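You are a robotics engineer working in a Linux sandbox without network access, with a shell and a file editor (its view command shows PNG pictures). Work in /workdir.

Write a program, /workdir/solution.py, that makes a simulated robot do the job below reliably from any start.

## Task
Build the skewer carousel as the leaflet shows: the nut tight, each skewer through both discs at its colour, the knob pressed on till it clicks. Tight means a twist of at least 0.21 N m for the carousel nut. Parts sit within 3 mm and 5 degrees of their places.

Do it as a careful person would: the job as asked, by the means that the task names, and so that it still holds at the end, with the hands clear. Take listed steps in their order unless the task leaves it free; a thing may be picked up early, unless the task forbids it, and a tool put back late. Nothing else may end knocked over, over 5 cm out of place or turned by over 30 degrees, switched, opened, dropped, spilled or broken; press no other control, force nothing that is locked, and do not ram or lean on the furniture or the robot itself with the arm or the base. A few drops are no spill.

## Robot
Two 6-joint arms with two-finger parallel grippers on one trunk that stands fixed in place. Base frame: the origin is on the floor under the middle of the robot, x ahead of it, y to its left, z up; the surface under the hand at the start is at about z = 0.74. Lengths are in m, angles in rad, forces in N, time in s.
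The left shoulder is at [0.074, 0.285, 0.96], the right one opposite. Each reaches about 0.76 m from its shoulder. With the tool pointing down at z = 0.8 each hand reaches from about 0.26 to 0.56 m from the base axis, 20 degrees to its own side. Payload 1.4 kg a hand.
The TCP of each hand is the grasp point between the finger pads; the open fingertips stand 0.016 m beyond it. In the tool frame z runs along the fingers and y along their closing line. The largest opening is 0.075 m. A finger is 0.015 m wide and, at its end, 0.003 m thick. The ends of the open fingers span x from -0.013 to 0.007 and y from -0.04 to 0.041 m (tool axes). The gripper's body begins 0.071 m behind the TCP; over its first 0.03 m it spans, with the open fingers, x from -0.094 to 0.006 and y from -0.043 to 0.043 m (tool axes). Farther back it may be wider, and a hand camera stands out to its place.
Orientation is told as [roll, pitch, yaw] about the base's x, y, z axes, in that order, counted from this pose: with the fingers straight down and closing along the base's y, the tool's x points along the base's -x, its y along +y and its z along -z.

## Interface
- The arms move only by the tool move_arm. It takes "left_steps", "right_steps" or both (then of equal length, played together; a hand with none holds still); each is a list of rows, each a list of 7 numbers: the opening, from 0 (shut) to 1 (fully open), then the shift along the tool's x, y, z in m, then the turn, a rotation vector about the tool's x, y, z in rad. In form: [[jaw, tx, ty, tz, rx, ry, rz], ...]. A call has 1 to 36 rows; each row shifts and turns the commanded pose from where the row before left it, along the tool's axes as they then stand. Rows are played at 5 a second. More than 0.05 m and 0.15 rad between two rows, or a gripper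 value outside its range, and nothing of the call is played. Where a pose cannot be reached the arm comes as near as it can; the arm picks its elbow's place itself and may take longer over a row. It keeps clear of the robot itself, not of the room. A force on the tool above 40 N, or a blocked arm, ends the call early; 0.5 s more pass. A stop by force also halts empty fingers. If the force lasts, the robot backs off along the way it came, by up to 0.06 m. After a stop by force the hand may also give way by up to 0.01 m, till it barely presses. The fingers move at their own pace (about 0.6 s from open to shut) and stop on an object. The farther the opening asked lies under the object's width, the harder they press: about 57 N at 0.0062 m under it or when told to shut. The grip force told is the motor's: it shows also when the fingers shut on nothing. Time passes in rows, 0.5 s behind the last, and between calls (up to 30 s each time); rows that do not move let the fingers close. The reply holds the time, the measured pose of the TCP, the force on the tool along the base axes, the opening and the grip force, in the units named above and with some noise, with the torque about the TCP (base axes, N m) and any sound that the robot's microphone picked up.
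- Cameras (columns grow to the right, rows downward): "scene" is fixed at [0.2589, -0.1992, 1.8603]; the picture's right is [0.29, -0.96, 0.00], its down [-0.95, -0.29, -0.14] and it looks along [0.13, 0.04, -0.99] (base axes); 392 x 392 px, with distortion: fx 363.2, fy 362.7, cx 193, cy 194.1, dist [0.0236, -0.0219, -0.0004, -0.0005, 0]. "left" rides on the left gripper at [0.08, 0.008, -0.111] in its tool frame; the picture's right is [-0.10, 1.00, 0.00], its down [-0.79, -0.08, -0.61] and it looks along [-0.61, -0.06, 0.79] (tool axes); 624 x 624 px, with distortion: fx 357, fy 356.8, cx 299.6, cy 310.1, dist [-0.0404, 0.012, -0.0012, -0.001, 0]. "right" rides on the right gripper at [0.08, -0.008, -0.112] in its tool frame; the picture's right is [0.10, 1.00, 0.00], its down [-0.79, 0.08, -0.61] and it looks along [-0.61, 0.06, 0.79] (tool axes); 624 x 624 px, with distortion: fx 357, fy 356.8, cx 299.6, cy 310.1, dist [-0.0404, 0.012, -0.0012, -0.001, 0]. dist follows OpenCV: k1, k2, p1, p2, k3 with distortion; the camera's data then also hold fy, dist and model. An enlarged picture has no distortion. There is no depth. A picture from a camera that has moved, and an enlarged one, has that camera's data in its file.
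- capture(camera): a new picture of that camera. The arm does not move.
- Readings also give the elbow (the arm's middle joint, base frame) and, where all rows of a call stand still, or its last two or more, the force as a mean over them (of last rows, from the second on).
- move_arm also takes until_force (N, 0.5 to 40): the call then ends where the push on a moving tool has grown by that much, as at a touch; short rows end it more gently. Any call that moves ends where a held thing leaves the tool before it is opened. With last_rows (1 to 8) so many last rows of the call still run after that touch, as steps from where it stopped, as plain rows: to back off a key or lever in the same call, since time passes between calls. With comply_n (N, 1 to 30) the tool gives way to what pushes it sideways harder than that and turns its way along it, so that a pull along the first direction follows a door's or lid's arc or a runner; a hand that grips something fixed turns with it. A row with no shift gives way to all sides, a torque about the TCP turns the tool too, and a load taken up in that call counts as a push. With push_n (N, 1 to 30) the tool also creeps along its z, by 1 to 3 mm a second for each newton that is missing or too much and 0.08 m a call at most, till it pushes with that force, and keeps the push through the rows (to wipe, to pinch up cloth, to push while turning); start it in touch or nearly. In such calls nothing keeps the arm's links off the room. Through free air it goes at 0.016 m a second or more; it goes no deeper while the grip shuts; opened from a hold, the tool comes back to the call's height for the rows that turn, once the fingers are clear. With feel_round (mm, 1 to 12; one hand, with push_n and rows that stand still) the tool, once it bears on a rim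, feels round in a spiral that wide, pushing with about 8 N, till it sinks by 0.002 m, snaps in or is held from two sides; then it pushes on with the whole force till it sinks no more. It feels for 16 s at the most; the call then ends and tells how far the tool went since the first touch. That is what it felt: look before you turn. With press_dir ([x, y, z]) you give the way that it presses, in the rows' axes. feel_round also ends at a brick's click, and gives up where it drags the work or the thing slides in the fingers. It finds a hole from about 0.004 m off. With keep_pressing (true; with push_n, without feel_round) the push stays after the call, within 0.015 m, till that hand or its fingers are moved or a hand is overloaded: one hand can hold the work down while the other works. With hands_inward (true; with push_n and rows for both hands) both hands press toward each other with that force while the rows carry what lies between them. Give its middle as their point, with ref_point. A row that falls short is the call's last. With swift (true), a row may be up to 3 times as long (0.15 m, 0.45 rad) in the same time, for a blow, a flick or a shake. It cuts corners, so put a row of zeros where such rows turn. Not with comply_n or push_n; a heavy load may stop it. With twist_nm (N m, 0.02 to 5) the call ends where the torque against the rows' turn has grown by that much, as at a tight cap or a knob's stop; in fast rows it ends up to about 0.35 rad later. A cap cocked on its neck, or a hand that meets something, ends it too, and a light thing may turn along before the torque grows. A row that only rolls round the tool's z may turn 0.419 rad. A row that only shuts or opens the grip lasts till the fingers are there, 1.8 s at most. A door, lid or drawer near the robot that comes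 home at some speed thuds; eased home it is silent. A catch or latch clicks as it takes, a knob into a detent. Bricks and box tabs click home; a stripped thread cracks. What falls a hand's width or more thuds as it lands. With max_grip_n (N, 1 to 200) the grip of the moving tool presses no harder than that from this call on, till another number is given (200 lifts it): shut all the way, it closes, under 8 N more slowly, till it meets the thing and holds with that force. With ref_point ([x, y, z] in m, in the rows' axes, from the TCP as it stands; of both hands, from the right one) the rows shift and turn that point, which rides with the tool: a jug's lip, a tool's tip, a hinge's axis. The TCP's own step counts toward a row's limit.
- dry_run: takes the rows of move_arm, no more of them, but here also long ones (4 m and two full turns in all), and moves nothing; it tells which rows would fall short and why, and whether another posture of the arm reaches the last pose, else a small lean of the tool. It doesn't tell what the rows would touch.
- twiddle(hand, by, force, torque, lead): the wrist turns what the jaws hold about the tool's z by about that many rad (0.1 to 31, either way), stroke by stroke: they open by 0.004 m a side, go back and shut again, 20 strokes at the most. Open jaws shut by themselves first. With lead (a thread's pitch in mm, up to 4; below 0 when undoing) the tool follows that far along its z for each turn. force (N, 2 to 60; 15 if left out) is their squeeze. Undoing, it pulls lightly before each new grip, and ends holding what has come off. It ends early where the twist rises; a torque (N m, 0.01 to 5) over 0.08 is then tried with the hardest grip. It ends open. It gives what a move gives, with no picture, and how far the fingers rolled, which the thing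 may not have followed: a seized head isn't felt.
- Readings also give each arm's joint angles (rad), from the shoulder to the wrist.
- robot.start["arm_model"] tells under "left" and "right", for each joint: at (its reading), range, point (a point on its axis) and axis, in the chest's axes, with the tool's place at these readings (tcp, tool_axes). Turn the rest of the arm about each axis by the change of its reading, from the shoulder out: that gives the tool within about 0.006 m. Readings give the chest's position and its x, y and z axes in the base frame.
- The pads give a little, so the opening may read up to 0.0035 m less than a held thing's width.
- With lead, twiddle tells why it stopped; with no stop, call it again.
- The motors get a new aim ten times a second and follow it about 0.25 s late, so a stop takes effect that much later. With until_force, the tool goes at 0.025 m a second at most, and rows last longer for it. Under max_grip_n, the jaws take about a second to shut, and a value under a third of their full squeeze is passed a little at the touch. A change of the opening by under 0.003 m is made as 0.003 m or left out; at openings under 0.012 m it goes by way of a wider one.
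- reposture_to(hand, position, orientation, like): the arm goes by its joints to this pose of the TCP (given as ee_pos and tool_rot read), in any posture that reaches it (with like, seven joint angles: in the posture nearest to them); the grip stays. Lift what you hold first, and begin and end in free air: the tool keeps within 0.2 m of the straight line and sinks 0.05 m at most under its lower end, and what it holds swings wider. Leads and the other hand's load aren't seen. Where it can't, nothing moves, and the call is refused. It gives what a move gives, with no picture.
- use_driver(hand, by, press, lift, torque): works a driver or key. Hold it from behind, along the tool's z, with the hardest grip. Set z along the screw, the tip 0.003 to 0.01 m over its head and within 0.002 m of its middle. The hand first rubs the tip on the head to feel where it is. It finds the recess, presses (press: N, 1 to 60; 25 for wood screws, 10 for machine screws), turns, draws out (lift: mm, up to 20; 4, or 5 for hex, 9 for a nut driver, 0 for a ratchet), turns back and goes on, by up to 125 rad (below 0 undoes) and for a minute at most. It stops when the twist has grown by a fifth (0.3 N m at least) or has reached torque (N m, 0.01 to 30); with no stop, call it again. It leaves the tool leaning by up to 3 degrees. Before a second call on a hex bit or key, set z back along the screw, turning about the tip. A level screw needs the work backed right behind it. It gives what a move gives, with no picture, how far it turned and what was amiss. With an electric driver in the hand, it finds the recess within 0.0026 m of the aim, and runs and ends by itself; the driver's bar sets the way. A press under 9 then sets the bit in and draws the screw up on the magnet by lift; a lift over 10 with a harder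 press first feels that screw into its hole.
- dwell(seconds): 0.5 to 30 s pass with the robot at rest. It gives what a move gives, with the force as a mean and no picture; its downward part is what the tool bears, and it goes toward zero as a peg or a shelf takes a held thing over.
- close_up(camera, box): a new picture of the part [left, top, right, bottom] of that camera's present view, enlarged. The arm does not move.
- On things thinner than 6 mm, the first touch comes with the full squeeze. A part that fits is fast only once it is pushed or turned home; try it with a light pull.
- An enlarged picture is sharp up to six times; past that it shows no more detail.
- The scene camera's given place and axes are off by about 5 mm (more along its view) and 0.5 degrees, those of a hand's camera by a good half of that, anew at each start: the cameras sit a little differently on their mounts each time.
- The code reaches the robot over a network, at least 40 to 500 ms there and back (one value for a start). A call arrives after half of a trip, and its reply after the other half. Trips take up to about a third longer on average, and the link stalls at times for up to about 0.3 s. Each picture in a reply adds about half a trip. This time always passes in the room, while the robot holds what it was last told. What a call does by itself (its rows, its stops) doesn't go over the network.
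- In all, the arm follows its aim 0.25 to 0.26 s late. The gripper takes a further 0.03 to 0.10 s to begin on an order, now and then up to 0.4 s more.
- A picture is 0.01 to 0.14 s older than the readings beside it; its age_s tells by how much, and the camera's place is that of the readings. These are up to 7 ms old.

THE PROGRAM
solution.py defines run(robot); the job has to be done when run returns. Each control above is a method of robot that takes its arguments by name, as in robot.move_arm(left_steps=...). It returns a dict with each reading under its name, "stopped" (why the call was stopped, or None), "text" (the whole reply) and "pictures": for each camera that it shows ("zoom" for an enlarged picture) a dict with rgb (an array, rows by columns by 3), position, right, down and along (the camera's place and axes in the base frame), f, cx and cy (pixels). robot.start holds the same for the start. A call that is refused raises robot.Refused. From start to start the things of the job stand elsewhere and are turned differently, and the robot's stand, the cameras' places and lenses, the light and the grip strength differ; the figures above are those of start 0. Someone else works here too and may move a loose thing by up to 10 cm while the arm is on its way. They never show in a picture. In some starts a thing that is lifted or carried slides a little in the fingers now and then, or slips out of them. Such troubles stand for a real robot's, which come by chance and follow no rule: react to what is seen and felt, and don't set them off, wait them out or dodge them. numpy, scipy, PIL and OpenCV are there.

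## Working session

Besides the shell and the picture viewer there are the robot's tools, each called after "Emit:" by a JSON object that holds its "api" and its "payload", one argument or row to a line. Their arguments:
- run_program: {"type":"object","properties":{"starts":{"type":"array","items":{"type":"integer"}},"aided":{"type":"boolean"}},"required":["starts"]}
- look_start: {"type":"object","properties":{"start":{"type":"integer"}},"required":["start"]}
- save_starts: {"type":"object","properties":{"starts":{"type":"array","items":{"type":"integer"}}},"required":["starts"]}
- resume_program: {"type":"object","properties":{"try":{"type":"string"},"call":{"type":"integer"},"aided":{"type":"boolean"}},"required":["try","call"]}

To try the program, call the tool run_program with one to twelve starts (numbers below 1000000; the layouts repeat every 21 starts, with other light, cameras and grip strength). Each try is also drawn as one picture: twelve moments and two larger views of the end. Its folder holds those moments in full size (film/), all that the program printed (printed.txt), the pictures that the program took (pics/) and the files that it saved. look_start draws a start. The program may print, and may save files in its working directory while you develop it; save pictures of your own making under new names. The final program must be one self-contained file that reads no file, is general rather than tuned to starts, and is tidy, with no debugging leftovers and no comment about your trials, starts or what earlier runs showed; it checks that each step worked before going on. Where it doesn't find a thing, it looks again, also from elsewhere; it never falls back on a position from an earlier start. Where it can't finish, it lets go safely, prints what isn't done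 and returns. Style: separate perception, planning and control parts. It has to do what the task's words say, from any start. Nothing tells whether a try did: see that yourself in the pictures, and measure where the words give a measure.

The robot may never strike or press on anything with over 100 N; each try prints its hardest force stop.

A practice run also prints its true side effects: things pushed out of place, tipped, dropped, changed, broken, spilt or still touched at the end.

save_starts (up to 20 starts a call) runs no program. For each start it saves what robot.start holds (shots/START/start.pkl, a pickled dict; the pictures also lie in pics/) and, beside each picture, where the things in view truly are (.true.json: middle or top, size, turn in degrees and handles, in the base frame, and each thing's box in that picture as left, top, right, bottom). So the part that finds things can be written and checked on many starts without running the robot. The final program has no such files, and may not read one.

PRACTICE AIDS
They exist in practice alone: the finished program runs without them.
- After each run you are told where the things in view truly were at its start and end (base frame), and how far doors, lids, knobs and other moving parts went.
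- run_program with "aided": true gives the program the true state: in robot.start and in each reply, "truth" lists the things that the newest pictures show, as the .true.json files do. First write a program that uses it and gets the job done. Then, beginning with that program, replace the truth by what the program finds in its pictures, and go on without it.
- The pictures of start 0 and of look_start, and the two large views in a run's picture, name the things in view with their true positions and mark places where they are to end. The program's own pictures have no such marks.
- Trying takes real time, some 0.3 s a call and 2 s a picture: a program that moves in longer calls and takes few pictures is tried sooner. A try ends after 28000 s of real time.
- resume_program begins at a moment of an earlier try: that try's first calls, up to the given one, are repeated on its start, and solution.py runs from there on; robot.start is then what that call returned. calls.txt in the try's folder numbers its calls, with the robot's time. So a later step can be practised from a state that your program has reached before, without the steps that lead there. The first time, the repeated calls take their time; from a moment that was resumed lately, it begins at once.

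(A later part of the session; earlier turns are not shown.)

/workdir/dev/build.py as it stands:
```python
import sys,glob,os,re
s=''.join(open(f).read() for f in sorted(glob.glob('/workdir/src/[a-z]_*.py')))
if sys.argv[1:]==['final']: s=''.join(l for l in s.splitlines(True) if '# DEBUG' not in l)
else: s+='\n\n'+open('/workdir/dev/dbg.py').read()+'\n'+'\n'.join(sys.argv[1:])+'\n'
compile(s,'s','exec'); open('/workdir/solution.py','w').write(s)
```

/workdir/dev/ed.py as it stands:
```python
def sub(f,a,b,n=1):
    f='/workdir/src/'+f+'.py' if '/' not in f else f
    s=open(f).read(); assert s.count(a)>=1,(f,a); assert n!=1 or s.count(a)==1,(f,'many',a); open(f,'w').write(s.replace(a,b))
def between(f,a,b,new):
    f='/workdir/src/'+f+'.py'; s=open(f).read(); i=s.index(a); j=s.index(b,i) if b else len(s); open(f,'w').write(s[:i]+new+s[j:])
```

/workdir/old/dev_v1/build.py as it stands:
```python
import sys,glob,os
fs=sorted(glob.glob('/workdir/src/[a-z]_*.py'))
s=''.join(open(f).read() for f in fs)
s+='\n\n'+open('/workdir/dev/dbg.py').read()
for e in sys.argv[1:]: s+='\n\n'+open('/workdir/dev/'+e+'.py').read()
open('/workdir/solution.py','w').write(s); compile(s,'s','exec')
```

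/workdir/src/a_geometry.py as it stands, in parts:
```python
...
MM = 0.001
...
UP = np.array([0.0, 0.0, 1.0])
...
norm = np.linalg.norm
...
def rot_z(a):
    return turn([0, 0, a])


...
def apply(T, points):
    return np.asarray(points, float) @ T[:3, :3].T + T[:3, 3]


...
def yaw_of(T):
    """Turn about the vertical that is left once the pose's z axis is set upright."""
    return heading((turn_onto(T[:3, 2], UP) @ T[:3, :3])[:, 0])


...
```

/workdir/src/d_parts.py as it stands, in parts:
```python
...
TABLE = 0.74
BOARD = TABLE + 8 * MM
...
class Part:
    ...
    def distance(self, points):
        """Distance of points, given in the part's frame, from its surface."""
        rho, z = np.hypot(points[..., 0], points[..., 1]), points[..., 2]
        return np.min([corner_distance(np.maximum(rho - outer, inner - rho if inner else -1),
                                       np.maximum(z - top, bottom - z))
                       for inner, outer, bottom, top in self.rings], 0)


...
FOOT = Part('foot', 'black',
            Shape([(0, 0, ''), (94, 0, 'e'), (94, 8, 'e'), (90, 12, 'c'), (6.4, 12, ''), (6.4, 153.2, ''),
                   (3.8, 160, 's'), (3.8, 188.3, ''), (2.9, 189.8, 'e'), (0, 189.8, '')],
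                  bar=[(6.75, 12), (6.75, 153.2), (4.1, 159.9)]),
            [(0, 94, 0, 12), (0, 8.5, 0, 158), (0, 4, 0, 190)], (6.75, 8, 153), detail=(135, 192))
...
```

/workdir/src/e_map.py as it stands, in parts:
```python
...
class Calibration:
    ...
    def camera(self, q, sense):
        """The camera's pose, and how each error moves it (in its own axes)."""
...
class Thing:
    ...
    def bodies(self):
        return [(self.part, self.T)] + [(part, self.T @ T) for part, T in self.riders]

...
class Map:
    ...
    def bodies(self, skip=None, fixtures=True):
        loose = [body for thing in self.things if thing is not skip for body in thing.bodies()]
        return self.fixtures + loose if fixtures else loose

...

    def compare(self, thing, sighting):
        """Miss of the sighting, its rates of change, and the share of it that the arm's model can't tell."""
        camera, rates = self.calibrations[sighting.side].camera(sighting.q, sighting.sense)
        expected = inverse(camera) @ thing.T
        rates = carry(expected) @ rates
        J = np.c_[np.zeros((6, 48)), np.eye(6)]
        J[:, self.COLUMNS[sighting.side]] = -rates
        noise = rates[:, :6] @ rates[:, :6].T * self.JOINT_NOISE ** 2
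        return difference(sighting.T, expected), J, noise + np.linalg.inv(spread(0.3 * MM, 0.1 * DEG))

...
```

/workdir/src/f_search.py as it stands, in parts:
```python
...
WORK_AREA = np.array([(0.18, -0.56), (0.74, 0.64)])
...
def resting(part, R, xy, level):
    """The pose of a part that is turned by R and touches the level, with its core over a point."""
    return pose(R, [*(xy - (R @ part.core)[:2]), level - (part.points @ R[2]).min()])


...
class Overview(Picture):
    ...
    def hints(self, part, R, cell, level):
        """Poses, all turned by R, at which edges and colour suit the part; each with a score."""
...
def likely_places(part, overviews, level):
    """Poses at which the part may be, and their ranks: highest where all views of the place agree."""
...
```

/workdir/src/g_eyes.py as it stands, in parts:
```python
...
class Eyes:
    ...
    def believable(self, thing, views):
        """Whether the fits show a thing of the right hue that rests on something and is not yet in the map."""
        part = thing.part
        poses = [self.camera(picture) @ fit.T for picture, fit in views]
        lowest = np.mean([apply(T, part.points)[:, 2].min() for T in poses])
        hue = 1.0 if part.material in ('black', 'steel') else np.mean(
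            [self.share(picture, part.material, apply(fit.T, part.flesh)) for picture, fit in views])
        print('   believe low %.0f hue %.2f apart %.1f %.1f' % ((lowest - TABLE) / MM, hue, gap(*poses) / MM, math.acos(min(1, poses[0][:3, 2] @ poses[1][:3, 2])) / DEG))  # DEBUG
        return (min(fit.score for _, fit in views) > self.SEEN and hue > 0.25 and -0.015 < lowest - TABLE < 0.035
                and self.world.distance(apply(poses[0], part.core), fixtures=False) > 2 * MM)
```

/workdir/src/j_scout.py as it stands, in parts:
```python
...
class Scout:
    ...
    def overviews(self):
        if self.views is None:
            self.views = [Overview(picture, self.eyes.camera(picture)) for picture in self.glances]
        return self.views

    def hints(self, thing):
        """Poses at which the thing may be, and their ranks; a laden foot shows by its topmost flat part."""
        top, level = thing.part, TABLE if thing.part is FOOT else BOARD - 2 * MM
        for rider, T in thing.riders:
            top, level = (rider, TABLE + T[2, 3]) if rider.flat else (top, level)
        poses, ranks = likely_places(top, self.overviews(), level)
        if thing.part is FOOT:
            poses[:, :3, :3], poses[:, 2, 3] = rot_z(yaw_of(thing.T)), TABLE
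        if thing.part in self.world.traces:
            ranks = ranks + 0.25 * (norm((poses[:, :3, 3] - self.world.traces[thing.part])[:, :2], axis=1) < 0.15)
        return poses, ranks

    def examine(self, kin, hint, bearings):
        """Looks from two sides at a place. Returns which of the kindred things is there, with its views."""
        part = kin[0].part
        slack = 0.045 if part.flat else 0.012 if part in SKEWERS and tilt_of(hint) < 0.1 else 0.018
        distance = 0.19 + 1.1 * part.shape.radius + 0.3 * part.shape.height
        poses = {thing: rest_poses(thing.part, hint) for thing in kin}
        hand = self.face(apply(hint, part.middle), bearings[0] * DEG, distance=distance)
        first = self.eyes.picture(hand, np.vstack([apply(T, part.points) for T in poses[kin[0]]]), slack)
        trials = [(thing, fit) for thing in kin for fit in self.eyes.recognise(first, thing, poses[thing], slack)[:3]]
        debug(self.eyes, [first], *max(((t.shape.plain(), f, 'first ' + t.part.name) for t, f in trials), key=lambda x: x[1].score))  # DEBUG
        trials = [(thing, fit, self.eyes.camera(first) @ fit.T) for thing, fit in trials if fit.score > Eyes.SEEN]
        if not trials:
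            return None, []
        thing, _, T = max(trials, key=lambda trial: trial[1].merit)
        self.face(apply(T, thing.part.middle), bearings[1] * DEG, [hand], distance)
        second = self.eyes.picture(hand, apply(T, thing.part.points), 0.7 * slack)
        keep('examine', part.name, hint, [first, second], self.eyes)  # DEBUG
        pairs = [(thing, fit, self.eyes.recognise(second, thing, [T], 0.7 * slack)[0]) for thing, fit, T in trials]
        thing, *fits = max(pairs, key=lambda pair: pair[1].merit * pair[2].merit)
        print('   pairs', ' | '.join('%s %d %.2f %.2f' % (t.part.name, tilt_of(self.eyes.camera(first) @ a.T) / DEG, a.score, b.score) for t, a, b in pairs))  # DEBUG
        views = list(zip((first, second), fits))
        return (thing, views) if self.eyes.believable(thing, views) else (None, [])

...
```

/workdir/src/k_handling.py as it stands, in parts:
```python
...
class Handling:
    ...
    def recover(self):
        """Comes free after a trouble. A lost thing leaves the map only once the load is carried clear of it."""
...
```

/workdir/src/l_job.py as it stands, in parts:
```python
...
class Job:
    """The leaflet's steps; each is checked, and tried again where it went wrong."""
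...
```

```bash
cd /workdir && for d in runs/066_*; do echo "== $d"; grep -a "^RESULT\|^Trouble\|HEARD\|Traceback\|HANDOVER" $d/log.txt | cut -c1-150; done
```

```text
== runs/066_start1034
RESULT put down drip pan option 7
Trouble at "put the drip pan on": there is no place for the drip pan
RESULT drip pan ok calls 32 swing 5.2 e [-2.6 -0.9  0. ] 8.0
Trouble at "put the drip pan on": FORCED in lower
RESULT drip pan ok calls 23 swing 4.4 e [0. 0. 0.] 0.0
RESULT short spacer ok calls 11 swing 3.0 e [-0.2 -2.6  0. ] 7.5
Trouble at "put the short spacer on": FORCED in lower
RESULT short spacer ok calls 4 swing 0.2 e [0. 0. 0.] 0.0
RESULT silver disc ok calls 37 swing 5.7 e [-1.5  1.   0. ] -7.4
RESULT long spacer ok calls 18 swing 0.7 e [0.8 1.4 0. ] -3.3
RESULT put down black disc option 2
Trouble at "put the black disc on": FORCED put down
RESULT black disc ok calls 11 swing 0.5 e [-1.1  0.2  0. ] 6.3
RESULT brass collar ok calls 13 swing 2.4 e [ 2.5 -1.   0. ] 3.6
== runs/066_start2107
RESULT put down drip pan option 7
Trouble at "put the drip pan on": there is no place for the drip pan
RESULT drip pan ok calls 16 swing 0.1 e [ 2.  -0.7  0. ] -5.1
Trouble at "put the drip pan on": FORCED in lower
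Trouble at "put the drip pan on": the drip pan binds on the shaft
RESULT short spacer ok calls 221 swing 3.6 e [0.6 2.  0. ] 7.4
Trouble at "put the short spacer on": FORCED in lower
RESULT short spacer ok calls 2 swing 0.3 e [0. 0. 0.] 0.0
RESULT silver disc ok calls 13 swing 2.0 e [2.8 0.6 0. ] 6.1
Trouble at "put the silver disc on": FORCED in lower
RESULT silver disc ok calls 7 swing 0.1 e [0. 0. 0.] 0.0
RESULT long spacer ok calls 23 swing 1.3 e [ 1.1 -1.2  0. ] 8.3
Trouble at "put the long spacer on": FORCED in lower
RESULT long spacer ok calls 2 swing 0.1 e [0. 0. 0.] 0.0
RESULT put down black disc option 2
Trouble at "put the black disc on": FORCED put down
RESULT black disc ok calls 13 swing 0.0 e [2.2 0.5 0. ] 7.0
RESULT brass collar ok calls 14 swing 0.7 e [1.  1.4 0. ] 6.2
== runs/066_start23
RESULT put down drip pan option 4
Trouble at "put the drip pan on": FORCED put down
RESULT drip pan ok calls 18 swing 3.2 e [ 0.5 -0.9  0. ] -4.9
Trouble at "put the drip pan on": FORCED in lower
RESULT drip pan ok calls 8 swing 2.5 e [0. 0. 0.] 0.0
   HEARD thud at call 276 t=634
RESULT short spacer ok calls 28 swing 3.7 e [1.3 1.  0. ] 7.5
Trouble at "put the short spacer on": FORCED in lower
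RESULT short spacer ok calls 19 swing 2.3 e [0. 0. 0.] 0.0
RESULT silver disc ok calls 20 swing 3.1 e [1.8 0.2 0. ] -5.2
Trouble at "put the silver disc on": FORCED in lower
RESULT silver disc ok calls 3 swing 0.1 e [0. 0. 0.] 0.0
RESULT long spacer ok calls 19 swing 0.8 e [-0.9  1.9  0. ] -7.1
RESULT put down black disc option 2
Trouble at "put the black disc on": FORCED put down
RESULT black disc ok calls 13 swing 1.6 e [-0.6  1.3  0. ] -3.8
RESULT brass collar ok calls 15 swing 0.7 e [ 1.8 -1.3  0. ] -6.1
Trouble at "put the brass collar on": FORCED in lower
RESULT brass collar ok calls 6 swing 0.2 e [0. 0. 0.] 0.0
== runs/066_start37
RESULT put down drip pan option 4
Trouble at "put the drip pan on": FORCED put down
RESULT drip pan ok calls 13 swing 1.0 e [-1.1 -0.7  0. ] -8.4
Trouble at "put the drip pan on": FORCED in lower
RESULT drip pan ok calls 9 swing 0.3 e [0. 0. 0.] 0.0
RESULT short spacer ok calls 10 swing 0.1 e [-0.8  1.   0. ] 3.6
RESULT silver disc ok calls 12 swing 0.4 e [2.5 1.6 0. ] 7.7
Trouble at "put the silver disc on": FORCED in lower
   HEARD thud at call 360 t=672
Trouble at "put the silver disc on": the silver disc binds on the shaft
RESULT long spacer ok calls 11 swing 0.9 e [-1.2 -0.4  0. ] -6.1
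RESULT put down black disc option 2
Trouble at "put the black disc on": FORCED put down
RESULT black disc ok calls 11 swing 0.3 e [-1.3  1.4  0. ] 4.8
Trouble at "put the black disc on": FORCED in lower
RESULT black disc ok calls 2 swing 0.0 e [0. 0. 0.] 0.0
RESULT brass collar ok calls 13 swing 0.2 e [-0.1  1.4  0. ] -7.2
Trouble at "put the brass collar on": FORCED in lower
RESULT brass collar ok calls 7 swing 0.2 e [0. 0. 0.] 0.0
== runs/066_start97
RESULT put down drip pan option 4
Trouble at "put the drip pan on": FORCED put down
RESULT drip pan ok calls 17 swing 2.1 e [-0.8 -2.2  0. ] 8.6
Trouble at "put the short spacer on": stopped in row 13 (left hand): the held thing left the tool; the commanded pose is now the measured one
Trouble at "put the short spacer on": no short spacer is to be seen
Trouble at "put the short spacer on": no short spacer is to be seen
Trouble at "put the short spacer on": no short spacer is to be seen
Trouble at "put the short spacer on": no short spacer is to be seen
Trouble at "put the short spacer on": no short spacer is to be seen
Trouble at "put the short spacer on": no short spacer is to be seen
```

```bash
cd /workdir && awk '/^DONE 2 /{f=1} f' runs/066_start97/log.txt | grep -av "travel off" | head -90 | cut -c1-190
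```

```text
DONE 2 put the drip pan on call 225 t=467 real 330
pick short spacer left direct  cost 0.8 lean 50 at [469.8 388.4 743.1] tilt 23
  [73 c228 l] look short spacer 0.61 tilt 22.6 err [ 5.1 -3.  -1.6] yaw -2.0 true tilt 23 change [ 0.5 -0.   1.1] [ 0.  -0.4 -0.1]
  [74 c230 l] look short spacer 0.57 tilt 22.6 err [ 4.4 -3.9 -2.4] yaw -2.3 true tilt 23 change [-0.5 -0.2 -0.4] [ 0.1  0.1 -0.3]
    c232 l sink off [-0.6  0.2  0.4] rot 0.2 F [0.6 0.5 2.2] Mz -0.02 gap 45.9
    c233 l shut off [0.1 0.4 0.7] rot 0.4 F [-2.8  0.   0.6] Mz -0.01 gap 28.7
  [75 c235 l] load short spacer 0.62 tilt 22.7 err [ 4.8 -4.5 -0.6] yaw -1.8 true tilt 23 change [ 0.1 -0.4  0.7] [0.  0.1 0. ]
   TEXT call 236 stopped in row 13 (left hand): the held thing left the tool; the commanded pose is now the measured one
Trouble at "put the short spacer on": stopped in row 13 (left hand): the held thing left the tool; the commanded pose is now the measured one
   at call 236 travel < put_in < install < attempt
  [76 c250 l] first short spacer 0.11 tilt 17.4 err [154.5 177.9 -10.4] yaw 24.9 true tilt 0
  [77 c252 l] first short spacer 0.29 tilt 89.8 err [155.3 189.1  -8.5] yaw 34.9 true tilt 0
  [78 c254 l] first short spacer 0.28 tilt 70.9 err [ 197.4 -118.3    7.2] yaw 21.1 true tilt 0
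  [79 c258 r] first knob 0.38 tilt 35.8 at [692.7 -66.2 770.4]
  [80 c278 r] first knob 0.36 tilt 88.5 at [ 745.1 -253.2  759.8]
  [81 c280 r] first knob 0.31 tilt 49.0 at [ 721.9 -209.4  766.5]
  [82 c282 r] first short spacer 0.16 tilt 72.4 err [-252.7 -371.2  -17.5] yaw 30.2 true tilt 0
  [83 c285 l] first short spacer 0.19 tilt 45.7 err [134.9 178.9 -10.7] yaw 23.6 true tilt 0
  [84 c293 l] first knob 0.41 tilt 87.3 at [690.3  96.  752.8]
  [85 c295 l] first short spacer 0.12 tilt 52.2 err [167.8 163.2   9.8] yaw 26.4 true tilt 0
  [86 c298 r] first knob 0.38 tilt 46.0 at [712.5 -44.4 765.1]
  [87 c301 l] first knob 0.31 tilt 112.3 at [685.  119.5 762.7]
Trouble at "put the short spacer on": no short spacer is to be seen
   at call 301 need < install < attempt
  [88 c312 l] first knob 0.14 tilt 67.3 at [642.8 408.7 773.7]
  [89 c314 l] first knob 0.29 tilt 112.7 at [689.1 116.2 765.4]
  [90 c316 l] first knob 0.16 tilt 48.1 at [635.6 392.7 744.6]
  [91 c318 l] first knob 0.34 tilt 31.1 at [694.8 101.4 747. ]
  [92 c338 l] first short spacer 0.85 tilt 12.4 err [143.4 129.9  -9.1] yaw 25.8 true tilt 0
   pairs short spacer 98 0.84 0.13 | short spacer 66 0.79 0.11 | short spacer 12 0.85 0.12 | knob 72 0.85 0.15 | knob 167 0.84 0.11 | knob 126 0.74 0.12
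   believe low -1 hue 1.00 apart 11.6 3.1
  [93 c342 l] first short spacer 0.41 tilt 64.7 err [-252.9  -66.3   -4.1] yaw 23.8 true tilt 0
  [94 c344 l] first short spacer 0.28 tilt 65.4 err [-143.8 -139.8   11.6] yaw 23.6 true tilt 0
  [95 c347 r] first short spacer 0.23 tilt 95.5 err [ -48.3 -371.6    3.4] yaw 25.7 true tilt 0
  [96 c358 r] first knob 0.39 tilt 85.9 at [701.6 -63.  775.3]
  [97 c360 r] first knob 0.39 tilt 85.2 at [702.1 -60.6 774.8]
  [98 c364 l] first short spacer 0.10 tilt 90.1 err [173.2 165.7   7.2] yaw 28.8 true tilt 0
  [99 c367 r] first knob 0.37 tilt 41.4 at [713.9 -45.5 764.5]
Trouble at "put the short spacer on": no short spacer is to be seen
   at call 367 need < install < attempt
  [100 c379 l] first knob 0.33 tilt 113.2 at [694.3 116.1 771.8]
  [101 c381 l] first short spacer 0.11 tilt 41.8 err [167.  168.   -1.1] yaw 24.5 true tilt 0
  [102 c383 l] first knob 0.26 tilt 113.3 at [689.  114.3 756.7]
  [103 c385 l] first short spacer 0.10 tilt 26.7 err [156.8 181.8  -1. ] yaw 29.4 true tilt 0
  [104 c405 l] first knob 0.27 tilt 93.4 at [440.4  71.  770.9]
  [105 c407 l] first short spacer 0.20 tilt 68.9 err [   8.2 -106.5    9. ] yaw 34.1 true tilt 0
  [106 c409 l] first knob 0.29 tilt 107.8 at [741.5  88.4 777.5]
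  [107 c413 r] first short spacer 0.17 tilt 88.0 err [-277.7 -313.4   -3.7] yaw 29.3 true tilt 0
  [108 c423 l] first knob 0.35 tilt 111.8 at [721.5  89.2 767.2]
  [109 c425 l] first knob 0.30 tilt 111.3 at [716.1  87.1 756.2]
  [110 c427 l] first short spacer 0.35 tilt 88.2 err [ 224.3 -126.1  -13.8] yaw 25.5 true tilt 0
  [111 c429 l] first knob 0.30 tilt 112.3 at [713.9  87.  757.6]
Trouble at "put the short spacer on": no short spacer is to be seen
   at call 429 need < install < attempt
  [112 c442 r] first knob 0.40 tilt 85.9 at [701.6 -62.9 775.3]
  [113 c444 r] first short spacer 0.36 tilt 20.4 err [ 218.1 -267.5    6.9] yaw 28.8 true tilt 0
  [114 c446 r] first knob 0.37 tilt 25.8 at [705.6 -60.7 772.4]
  [115 c449 l] first knob 0.13 tilt 47.2 at [645.6 410.  742.7]
  [116 c470 l] first short spacer 0.44 tilt 86.6 err [-289.1 -240.5   -8.6] yaw 34.3 true tilt 0
   pairs short spacer 86 0.44 0.25 | short spacer 92 0.43 0.25
   believe low -2 hue 1.00 apart 11.1 1.0
  [117 c474 l] first knob 0.25 tilt 108.6 at [741.4  22.6 761.7]
  [118 c478 r] first short spacer 0.54 tilt 89.3 err [ 275.5 -273.7  -16.2] yaw 27.1 true tilt 0
   pairs short spacer 89 0.54 0.14 | short spacer 91 0.53 0.13 | short spacer 88 0.49 0.12
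   believe low -5 hue 1.00 apart 18.1 3.5
  [119 c482 r] first knob 0.39 tilt 63.5 at [ 229.4 -186.1  755.4]
  [120 c491 l] first short spacer 0.10 tilt 90.0 err [168.4 164.9  11.1] yaw 21.7 true tilt 0
  [121 c495 r] first short spacer 0.37 tilt 22.1 err [ 227.3 -269.7    2.9] yaw 28.7 true tilt 0
  [122 c499 l] first knob 0.10 tilt 83.0 at [643.  401.9 751.6]
  [123 c503 r] first short spacer 0.38 tilt 21.0 err [ 227.  -269.4    2.6] yaw 28.7 true tilt 0
Trouble at "put the short spacer on": no short spacer is to be seen
   at call 503 need < install < attempt
  [124 c516 l] first short spacer 0.11 tilt 2.8 err [181.1 181.2   3. ] yaw 28.4 true tilt 0
  [125 c519 r] first short spacer 0.37 tilt 26.5 err [ 216.1 -289.3   14.6] yaw 24.0 true tilt 0
  [126 c522 l] first knob 0.12 tilt 113.9 at [658.3 378.9 775.1]
  [127 c524 l] first knob 0.28 tilt 112.8 at [687.3 117.7 760.7]
  [128 c543 r] first knob 0.22 tilt 114.2 at [ 202.1 -275.7  762.8]
  [129 c545 r] first knob 0.33 tilt 37.3 at [ 735.1 -211.1  751.6]
  [130 c550 l] first knob 0.39 tilt 126.5 at [233.4  59.8 765. ]
  [131 c554 r] first short spacer 0.54 tilt 71.4 err [-277.9 -573.3    7.4] yaw 30.2 true tilt 0
   pairs short spacer 71 0.54 0.16 | short spacer 76 0.45 0.15
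   believe low 12 hue 1.00 apart 12.5 3.6
  [132 c567 r] first short spacer 0.49 tilt 93.4 err [ 221.2 -279.2   11.5] yaw 20.4 true tilt 0
   pairs short spacer 93 0.49 0.24 | short spacer 86 0.49 0.24
   believe low 17 hue 1.00 apart 11.8 1.2
  [133 c573 l] first short spacer 0.33 tilt 62.7 err [ 215.1 -111.4   15.8] yaw 31.1 true tilt 0
  [134 c577 r] first knob 0.38 tilt 85.3 at [702.8 -63.2 774.9]
  [135 c582 l] first knob 0.39 tilt 86.8 at [690.6  97.5 752.9]
Trouble at "put the short spacer on": no short spacer is to be seen
   at call 582 need < install < attempt
```

```bash
cd /workdir && cat src/f_search.py; ls runs/066_start97/film runs/066_start97/*.pkl | head -40; ls runs/066_start97/pics | sed -n '1,400p' | awk 'NR%12==0' | tr '\n' ' '
```

```text
# ======================================================================================
# Perception: where on the table a part may be
# ======================================================================================

WORK_AREA = np.array([(0.18, -0.56), (0.74, 0.64)])
GRAIN = 1.25 * MM


def ramp(value, low, high):
    return np.clip((value - low) / (high - low), 0, 1)


def materials(tones, sample):
    """For each material, how much these tones look like it; sample holds the tones of a whole view."""
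    warmth = sample[:, 0] - sample[:, 2]
    low, high = np.percentile(warmth, (10, 40))
    cast = tones - np.median((sample - sample[:, 1:2])[(warmth >= low) & (warmth <= high)], 0)
    red, yellow = cast[..., 0] - cast[..., 1], cast[..., 1] - cast[..., 2]
    rest, found = 1.0, {}
    for name, share in (('red', ramp(red - 0.3 * yellow, 0.3, 0.5)),
                        ('green', ramp(0.3 * yellow - red, 0.25, 0.4) * ramp(red, -0.05, -0.15)),
                        ('brass', ramp(yellow - 1.2 * red, 0.15, 0.3)),
                        ('wood', ramp(red + yellow, 0.25, 0.45)),
                        ('black', ramp(tones[..., 1] - np.percentile(sample[:, 1], 75), -0.35, -0.6)),
                        ('pale', 1.0)):
        found[name] = rest * share
        rest = rest - found[name]
    found['steel'] = found['pale'] + 0.5 * found['black'] + 0.7 * found['wood']
    return found


def resting(part, R, xy, level):
    """The pose of a part that is turned by R and touches the level, with its core over a point."""
    return pose(R, [*(xy - (R @ part.core)[:2]), level - (part.points @ R[2]).min()])


def attitudes(tilts, spacing):
    """Turns that tilt an upright thing by these angles, in directions about spacing apart (degrees)."""
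    counts = [max(1, round(360 * math.sin(tilt * DEG) / spacing)) for tilt in tilts]
    return [turn(axis) for tilt, count in zip(tilts, counts) for axis in ring(tilt * DEG, 0, count)]


class Overview(Picture):
    """What a picture shows of the work area, laid level: x runs up and y to the left."""

    CORNERS = WORK_AREA + [[-0.08], [0.12]]
    CELL = 0.08

    def __init__(self, picture, camera):
        eye = camera[:3, 3]
        (near, right), (far, left) = self.CORNERS
        size = round((left - right) / GRAIN), round((far - near) / GRAIN)
        super().__init__(dict(rgb=np.zeros(size[::-1] + (3,), np.uint8), f=(eye[2] - BOARD) / GRAIN,
                              cx=(left - eye[1]) / GRAIN, cy=(far - eye[0]) / GRAIN,
                              position=eye, right=(0, -1, 0), down=(-1, 0, 0), along=(0, 0, -1)))
        rays = self.ray(np.stack(np.meshgrid(*map(np.arange, size)), -1))
        source = np.float32(picture.project(rays @ self.camera[:3, :3].T @ camera[:3, :3])).clip(-9, 9999)
        self.rgb = cv2.remap(picture.rgb, source, None, cv2.INTER_LINEAR, borderMode=cv2.BORDER_REPLICATE)
        self.clear = cv2.remap(picture.clear, source, None, cv2.INTER_NEAREST) * (rays[..., 2] > 0.5)
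        tones = picture.tones(1.0)
        self.edges = EdgeMap(self, 1.0, 0.55 * self.CELL / GRAIN)
        self.layers = {name: self.edges.pad(cv2.remap(np.float32(share), source, None, cv2.INTER_LINEAR) * self.clear)
                       for name, share in materials(tones, tones[picture.clear > 0]).items()}
        self._tones.clear()

    def sees(self, points):
        """Which of these points (base frame) are in view."""
        u, v = np.int32(self.project(apply(inverse(self.camera), points)).clip(0, self.size - 1)).T
        return self.clear[v, u] > 0

    def share(self, material, X):
        """How much of these points is of the material, for every shift of them within reach."""
        pixels = self.project(X)
        return self.edges.means(itertools.repeat(self.layers[material]), pixels[self.inside(pixels, 1)])

    def hints(self, part, R, cell, level):
        """Poses, all turned by R, at which edges and colour suit the part; each with a score."""
        shape, found = part.shape.plain(), []
        margin = int(0.55 * (self.CELL - cell) / GRAIN)
        window = np.pad(np.ones((2 * (self.edges.reach - margin) + 1,) * 2), margin)
        for xy in itertools.product(*(np.arange(low + cell / 2, high, cell) for low, high in WORK_AREA.T)):
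            T = inverse(self.camera) @ resting(part, R, xy, level)
            flesh = apply(T, part.flesh)
            share = self.share(part.material, flesh) * window
            if share.max() < 0.5 or not self.inside(self.project(flesh)).all():
                continue
            scores = self.edges.scores(Outline(self, shape, T, pitch=3.5), part not in SKEWERS)
            if part.material != 'steel':
                scores += 0.4 * (share - self.share(part.material, flesh + 1.6 * (flesh - flesh.mean(0))))
            elif not part.flat:
                hole, rim = (apply(T, ring(radius, shape.height, 8)) for radius in (3 * MM, 12 * MM))
                scores += 0.4 * (self.share('black', hole) - self.share('black', rim) if R[2, 2] > 0.9 else 0.5)
            found += [(score, self.camera @ shift(*step * flesh[:, 2].mean() / self.f) @ T)
                      for score, step in self.edges.peaks(scores * ramp(share, 0.3, 0.7), 3) if score > 0.25]
        return found


def likely_places(part, overviews, level):
    """Poses at which the part may be, and their ranks: highest where all views of the place agree."""
    choices = [(np.eye(3), Overview.CELL)]
    if part.shape.height > 3 * part.shape.radius:
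        lying = attitudes([90], 15)[:12] if part is LONG_SPACER else attitudes([90], 60)
        choices = [(np.eye(3), 0.03)] + [(R, Overview.CELL) for R in lying]
    hints = [(score, k, T) for k, view in enumerate(overviews) for R, cell in choices
             for score, T in view.hints(part, R, cell, level)]
    if not hints:
        return np.zeros((0, 4, 4)), np.zeros(0)
    scores, views, poses = map(np.array, zip(*sorted(hints, key=lambda hint: -hint[0])[:1500]))
    cores = poses[:, :3, :3] @ part.core + poses[:, :3, 3]
    near = norm(cores[:, None] - cores, axis=2) < 10 * MM + 0.3 * part.shape.radius
    support = np.array([(near * scores * (views == k)).max(1) for k in range(len(overviews))])
    seen = (support > 0) | [view.sees(cores) for view in overviews]
    ranks, places = scores + 0.5 * support.sum(0) / (seen.sum(0) + 0.5), []
    for k in np.argsort(-ranks):
        if not near[k, places].any():
            places.append(k)
    return poses[places], ranks[places]


def find_boards(overviews):
    """The wooden boards, each as a slab and its pose."""
    rim = overviews[0].edges.reach
    wood, table = (sum(np.int32(view.layers[name][rim:, rim:]) for view in overviews) for name in ('wood', 'pale'))
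    mask = cv2.morphologyEx(np.uint8(wood > table + 10), cv2.MORPH_OPEN, np.ones((7, 7)))
    found = []
    for contour in cv2.findContours(mask, cv2.RETR_EXTERNAL, cv2.CHAIN_APPROX_SIMPLE)[0]:
        (u, v), (width, length), angle = cv2.minAreaRect(contour)
        if min(width, length) * GRAIN > 0.15:
            found.append((slab(length * GRAIN, width * GRAIN, BOARD - TABLE),
                          upright([*(Overview.CORNERS[1] - np.array([v, u]) * GRAIN), TABLE], -angle * DEG)))
    return found


def rack_under(skewers):
    """The rack, as a slab and its pose, from the skewers that stand in it."""
    tips = np.array([thing.T[:2, 3] for thing in skewers])
    along = np.linalg.svd(tips - tips.mean(0))[2][0]
    reach = (tips - tips.mean(0)) @ along
    middle = tips.mean(0) + along * (reach.max() + reach.min()) / 2
    return slab(np.ptp(reach) + 2 * RACK_END, RACK_WIDTH, RACK_HEIGHT), upright([*middle, BOARD], heading(along))


def rest_poses(part, hint):
    """The poses in which a part may rest where it is hinted at."""
    if part.flat or (part.shape.height > 3 * part.shape.radius and tilt_of(hint) < 0.1):
        return [hint]
    tilts = (0, 22, 45, 68, 90, 112, 135, 158, 180)[:5 if len(part.turns) == 8 else 9]
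    turns = attitudes([90], 10) if part.shape.height > 3 * part.shape.radius else attitudes(tilts, 25)
    turns += attitudes([60, 75, 105, 120, 135], 15) * (part in SKEWERS)
    return [resting(part, R, apply(hint, part.core)[:2], BOARD - 4 * MM) for R in turns]
runs/066_start97/cp_1.pkl
runs/066_start97/cp_2.pkl
runs/066_start97/cp_fail1.pkl
runs/066_start97/cp_fail2.pkl
runs/066_start97/cp_fail3.pkl
runs/066_start97/cp_fail4.pkl
runs/066_start97/cp_fail5.pkl
runs/066_start97/cp_fail6.pkl
runs/066_start97/cp_fail7.pkl
runs/066_start97/cp_fail8.pkl
runs/066_start97/glances.pkl

runs/066_start97/film:
00_0s.png
01_48s.png
02_100s.png
03_172s.png
04_262s.png
05_385s.png
06_530s.png
07_740s.png
08_1034s.png
09_1224s.png
10_1437s.png
11_1646s.png
008_zoom.png 024_zoom.png 039_zoom.png 057_zoom.png 073_zoom.png 089_zoom.png 103_zoom.png 118_zoom.png 136_zoom.png 174_zoom.png 218_zoom.png 258_zoom.png 282_zoom.png 298_zoom.png 312_zoom.png 327_zoom.png 346_zoom.png 358_zoom.png 372_zoom.png 386_zoom.png 403_zoom.png 423_zoom.png 436_zoom.png 451_zoom.png 467_zoom.png 483_zoom.png 499_zoom.png 512_zoom.png 529_zoom.png 545_zoom.png 567_zoom.png 582_zoom.png 595_zoom.png 
```

View /workdir/runs/066_start97/film.png

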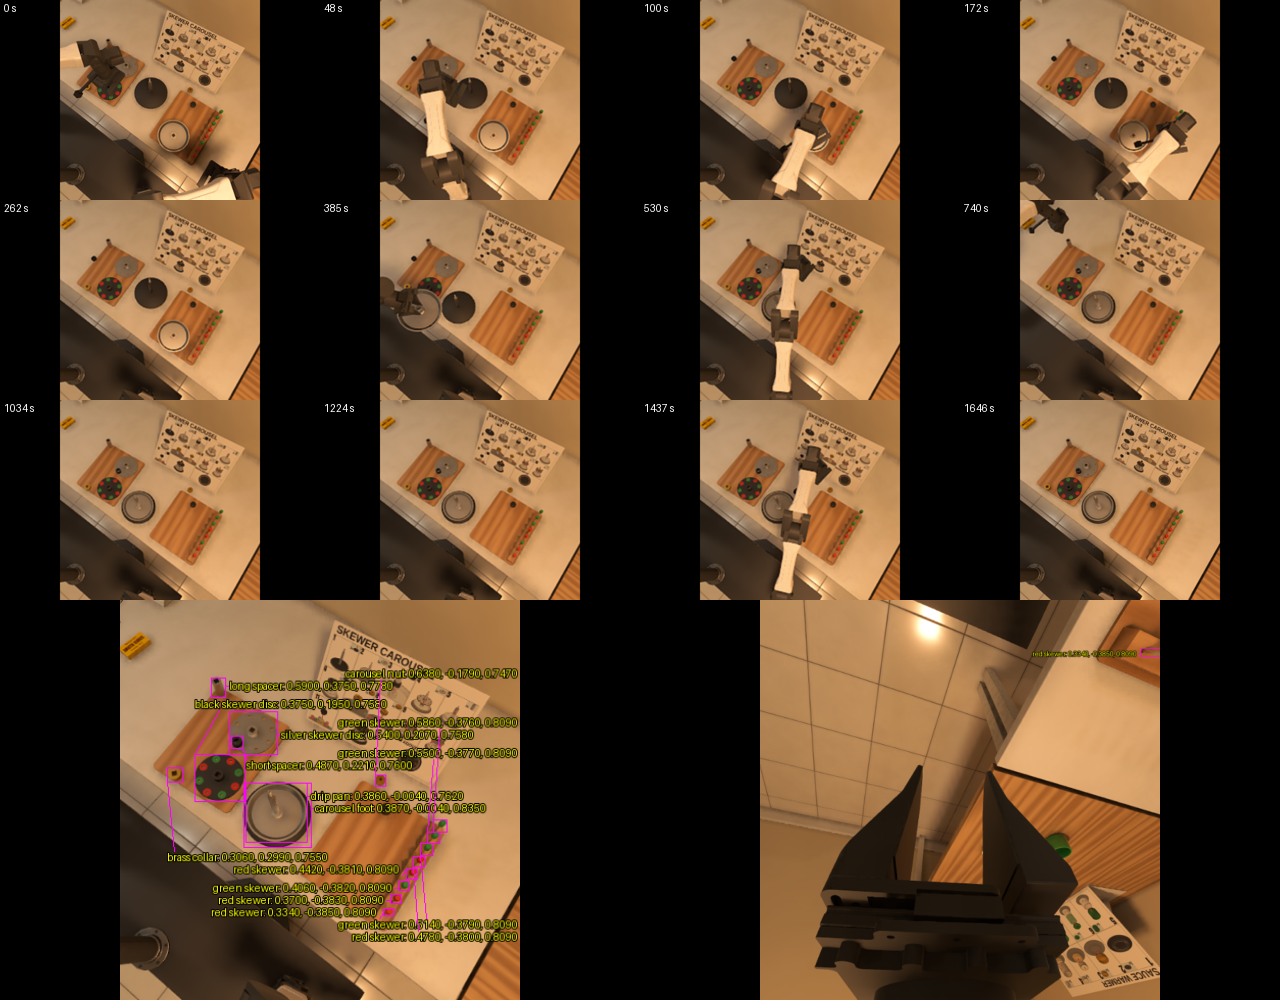

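```bash
cd /workdir && for f in $(grep -al "^Trouble.*stopped in row.*left the tool" runs/*/log.txt); do echo "== $f"; grep -a -B7 -A1 "^Trouble.*stopped in row.*left the tool" $f | grep -a "pick\|Trouble\|at call\|travel\|gate" | cut -c1-150; done; ls dev; cat dev/*drop*.py 2>/dev/null | head -60
```

```text
== runs/038_start67/log.txt
    c312 l travel off [ -41.1  229.1 -174.9] rot 55.8 F [-0.1 -0.1 -2.1] Mz -0.02 gap 0.0 STOP
Trouble at "put the black disc on": stopped in row 1 (left hand): the held thing left the tool; the commanded pose is now the measured one
   at call 312 travel < put_in < install < attempt
pick brass collar left direct cost 1.0 lean 35 at [317.4 371.8 747.1] tilt 1
    c363 l travel off [-1.4 -0.1 -0.7] rot 0.4 F [ 1.7 -0.5 -0.7] Mz -0.07 gap 50.2
Trouble at "put the brass collar on": stopped in row 4 (left hand): the held thing left the tool; the commanded pose is now the measured one
   at call 370 glide < lift < pick_up < install < attempt
== runs/043_start34/log.txt
pick long spacer left direct  cost 0.2 lean 40 at [595.8 370.6 745.6] tilt 0
    c222 l travel off [0.3 0.7 2.2] rot 0.6 F [-3.7 -1.4 -0.5] Mz 0.02 gap 42.0
Trouble at "put the long spacer on": stopped in row 4 (left hand): the held thing left the tool; the commanded pose is now the measured one
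   at call 230 glide < lift < pick_up < install < attempt
== runs/053_start55/log.txt
    c274 l travel off [0.7 0.2 1.3] rot 0.5 F [-3.9 -0.5 -0.5] Mz 0.00 gap 41.9
Trouble at "put the long spacer on": stopped in row 1 (left hand): the held thing left the tool; the commanded pose is now the measured one
   at call 284 glide < lift < pick_up < install < attempt
== runs/061_start1034/log.txt
    c599 l travel off [ 220.6  370.1 -179.4] rot 63.8 F [ 1.5 -0.5 -2.5] Mz -0.03 gap 0.0 STOP
Trouble at "put the long spacer on": stopped in row 1 (left hand): the held thing left the tool; the commanded pose is now the measured one
   at call 599 travel < put_in < install < attempt
== runs/061_start97/log.txt
    c144 r travel off [ 1.5 -2.1  1.4] rot 0.5 F [-0.5  1.4 -1.8] Mz 0.02 gap 39.9
    c146 l travel off [-1.6  1.2  3.7] rot 0.3 F [0.4 0.  2.4] Mz -0.03 gap 45.9
Trouble at "put the drip pan on": stopped in row 4 (left hand): the held thing left the tool; the commanded pose is now the measured one
   at call 155 glide < lift < pick_up < install < attempt
== runs/066_start97/log.txt
    c236 l travel off [ 95.2 197.  -99.6] rot 62.6 F [ 2.  -1.2 -0.6] Mz 0.03 gap 0.0 STOP
Trouble at "put the short spacer on": stopped in row 13 (left hand): the held thing left the tool; the commanded pose is now the measured one
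   at call 236 travel < put_in < install < attempt
__pycache__
blocks.py
build.py
col.py
crop.py
dbg.py
dm.py
dry.py
dry2.py
e1.py
e2.py
e3.py
e4.py
ed.py
exp_bar.py
exp_bar2.py
exp_bar3.py
fingers.py
gl.py
kinfit.py
kinfit2.py
lib.py
measure.py
measure2.py
mont.py
ortho.py
prof.py
quick.py
reach.py
t.py
t_b2.py
t_b3.py
t_body.py
t_bright.py
t_dark.py
t_fric.py
t_long.py
t_ly.py
t_moved.py
t_nut.py
t_off.py
t_pan.py
t_pick.py
t_r.py
t_r2.py
t_route.py
t_score.py
t_search.py
t_see.py
t_sk.py
t_wide.py
tr.sh
viz.py
x1.py
x2.py
x3.py
x4.py
x5.py
x6.py
x7.py
x8.py
x_bind.py
x_body.py
x_drop.py
x_haul.py
x_multi.py
x_wig.py
x_wrig.py
yaws.py
yaws2.py
_lift=Handling.lift; _plan={}; _job=[None]; N_DROPS=(2,2)
def lift(self,hand,least=0.0):
    job=_job[0]
    if least==0 or job.done not in _plan: return _lift(self,hand,least)
    h,aside=_plan.pop(job.done); print('FORCED DROP',hand.load.name,'h %.0f'%(h/MM),aside/MM)
    hand.glide(shift(z=h)@hand.pose,step=0.008)
    if hand.load not in SKEWERS or h>0.05: hand.glide(shift(*aside)@hand.pose)
    hand.opening=jaw_room(hand.load)-8*MM; hand.slide(shift(z=0.01)@hand.pose,step=0.003); hand.set_jaws(0); hand.command=hand.read_joints; hand.sure=False
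    raise Trouble('FORCED: the held thing left the tool')
Handling.lift=lift
_run=Job.run
def run_(self):
    _job[0]=self; rng=np.random.default_rng(int(abs(sum(self.hands[0].calibration.linkage.base)*1e6+self.robot.start['right_ee_pos'][1]*1e4))+SEED)
    for k in list(rng.choice([1,2,3,4,5,6,7,18],N_DROPS[0],replace=False))+list(rng.choice(range(10,18),N_DROPS[1],replace=False)):
        _plan[int(k)]=(rng.uniform(0.035,0.08) if 10<=k<18 else rng.uniform(0.025,0.06),rng.uniform(-0.015,0.015,2))
    _run(self)
Job.run=run_
SEED=0
```

```bash
cd /workdir/dev && python3 - <<'EOF'
from ed import *
sub('e_map','''    def compare(self, thing, sighting):''','''    def plates(self):
        """The open flat tops of things, on which another may come to lie, as (middle, radius)."""
        tops = [[(apply(T, part.rings[0, 3] * UP), part.rings[0, 1]) for part, T in thing.bodies() if part.flat]
                for thing in self.things]
        return [plates[-1] for plates in tops if plates]

    def level(self, point):
        """The height of the open flat top at a point, or else of the table."""
        return max([TABLE] + [middle[2] for middle, radius in self.plates() if norm((middle - point)[:2]) < radius])

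    def compare(self, thing, sighting):''')
sub('f_search','''    def hints(self, part, R, cell, level):
        """Poses, all turned by R, at which edges and colour suit the part; each with a score."""''','''    def hints(self, part, R, cell, level, area):
        """Poses in an area, all turned by R, at which edges and colour suit the part; each with a score."""''')
sub('f_search','''        for xy in itertools.product(*(np.arange(low + cell / 2, high, cell) for low, high in WORK_AREA.T)):''',
'''        cell *= min(1, (self.camera[2, 3] - level) / (self.camera[2, 3] - BOARD))
        for xy in itertools.product(*(np.arange(low + cell / 2, high, cell) for low, high in area.T)):''')
sub('f_search','def likely_places(part, overviews, level):','def likely_places(part, overviews, level, area=WORK_AREA):')
sub('f_search','view.hints(part, R, cell, level)]','view.hints(part, R, cell, level, area)]')
sub('f_search','''    return [resting(part, R, apply(hint, part.core)[:2], BOARD - 4 * MM) for R in turns]''','''    level = apply(hint, part.points)[:, 2].min() - 2 * MM
    return [resting(part, R, apply(hint, part.core)[:2], level) for R in turns]''')
sub('g_eyes','''        return (min(fit.score for _, fit in views) > self.SEEN and hue > 0.25 and -0.015 < lowest - TABLE < 0.035
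                and self.world.distance(apply(poses[0], part.core), fixtures=False) > 2 * MM)''','''        core = apply(poses[0], part.core)
        return (min(fit.score for _, fit in views) > self.SEEN and hue > 0.25
                and TABLE - 0.015 < lowest < self.world.level(core) + 0.035
                and self.world.distance(core, fixtures=False) > 2 * MM)''')
between('j_scout','    def hints(self, thing):','    def examine(self','''    def hints(self, thing):
        """Poses at which the thing may be, and their ranks. A laden foot shows by its topmost flat part.
        A part that got lost is likely near its trace, and may lie on top of another."""
        part = top = thing.part
        level = TABLE if part is FOOT else BOARD - 2 * MM
        for rider, T in thing.riders:
            top, level = (rider, TABLE + T[2, 3]) if rider.flat else (top, level)
        poses, ranks = likely_places(top, self.overviews(), level)
        if part is FOOT:
            poses[:, :3, :3], poses[:, 2, 3] = rot_z(yaw_of(thing.T)), TABLE
        if part not in self.world.traces:
            return poses, ranks
        for middle, radius in self.world.plates() if part is not FOOT else ():
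            level = middle[2] + (12 if part.flat else 4) * MM
            more, scores = likely_places(part, self.overviews(), level, middle[:2] + [[-radius], [radius]])
            over = norm((more[:, :3, :3] @ part.core + more[:, :3, 3] - middle)[:, :2], axis=1) < radius
            poses, ranks = np.concatenate([poses, more[over]]), np.r_[ranks, scores[over]]
        return poses, ranks + 0.25 * (norm((poses[:, :3, 3] - self.world.traces[part])[:, :2], axis=1) < 0.15)

''')
EOF
cd /workdir && grep -n "def resting" -B2 -A4 src/f_search.py >/dev/null; grep -a -n "at call" runs/066_start97/log.txt | head -4; python3 dev/build.py "RESUME=('066_start97','fail2')" STOP_AT=4 MAX_FAILS=4 && python3 -c "import solution"; sed -n '/    def run(self):/,$p' src/l_job.py | head -5
```

```text
185:   at call 172 pick < install < attempt
233:   at call 236 travel < put_in < install < attempt
279:   at call 301 need < install < attempt
329:   at call 367 need < install < attempt
    def run(self):
        steps = self.steps()
        while self.done < len(steps) and self.attempt(*steps[self.done]):
            self.done += 1
            progress(self, steps[self.done - 1][0])  # DEBUG
```

```bash
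cd /workdir && cat > dev/x_rec.py <<'EOF'
_run0=Job.run
def _r0(self): self.handling.recover(); _run0(self)
Job.run=_r0
EOF
python3 dev/build.py "$(cat dev/x_rec.py)" "RESUME=('066_start97','fail2')" STOP_AT=4 MAX_FAILS=3 && python3 -c "import solution"
```

```text
(no output)
```

Emit:
{"api": "resume_program", "payload": {
  "try": "066_start97",
  "call": 236,
  "aided": true
}}

```text
start 97: the program ran to its end; ended at 591 s after 86 calls; force stops 0; side effects: none; picture: runs/067_start97/film.png
truly, at the start (base frame, m): carousel foot middle [0.494, -0.009, 0.835], turned -91.0 degrees; drip pan middle [0.369, -0.25, 0.758], turned -110.0 degrees; short spacer middle [0.465, 0.395, 0.753], turned 114.0 degrees; silver skewer disc middle [0.54, 0.207, 0.758], turned -86.0 degrees; long spacer middle [0.59, 0.375, 0.778], turned -21.0 degrees; black skewer disc middle [0.375, 0.195, 0.758], turned -86.0 degrees; brass collar middle [0.306, 0.299, 0.755], turned -37.0 degrees; red skewer middle [0.334, -0.385, 0.809], turned -88.0 degrees; green skewer middle [0.406, -0.382, 0.809], turned -88.0 degrees; red skewer middle [0.37, -0.383, 0.809], turned -88.0 degrees; green skewer middle [0.514, -0.379, 0.809], turned -88.0 degrees; red skewer middle [0.442, -0.381, 0.809], turned -88.0 degrees; green skewer middle [0.55, -0.377, 0.809], turned -88.0 degrees; red skewer middle [0.478, -0.38, 0.809], turned -88.0 degrees; green skewer middle [0.586, -0.376, 0.809], turned -88.0 degrees; carousel nut middle [0.638, -0.179, 0.747], turned -7.0 degrees
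truly, at the end (base frame, m): carousel foot middle [0.387, -0.004, 0.835], turned -93.0 degrees; drip pan middle [0.386, -0.004, 0.762], turned -93.0 degrees; short spacer middle [0.387, -0.004, 0.78], turned -3.0 degrees; silver skewer disc middle [0.387, -0.004, 0.798], turned -93.0 degrees; long spacer middle [0.59, 0.375, 0.778], turned -21.0 degrees; black skewer disc middle [0.375, 0.195, 0.758], turned -86.0 degrees; brass collar middle [0.306, 0.299, 0.755], turned -37.0 degrees; red skewer middle [0.334, -0.385, 0.809], turned -88.0 degrees; green skewer middle [0.406, -0.382, 0.809], turned -88.0 degrees; red skewer middle [0.37, -0.383, 0.809], turned -88.0 degrees; green skewer middle [0.514, -0.379, 0.809], turned -88.0 degrees; red skewer middle [0.442, -0.381, 0.809], turned -88.0 degrees; green skewer middle [0.55, -0.377, 0.809], turned -88.0 degrees; red skewer middle [0.478, -0.38, 0.809], turned -88.0 degrees; green skewer middle [0.586, -0.376, 0.809], turned -88.0 degrees; carousel nut middle [0.638, -0.179, 0.747], turned -7.0 degrees
steps done 4 fails 0 calls 322 real 276 cpu 8 MB 254
```

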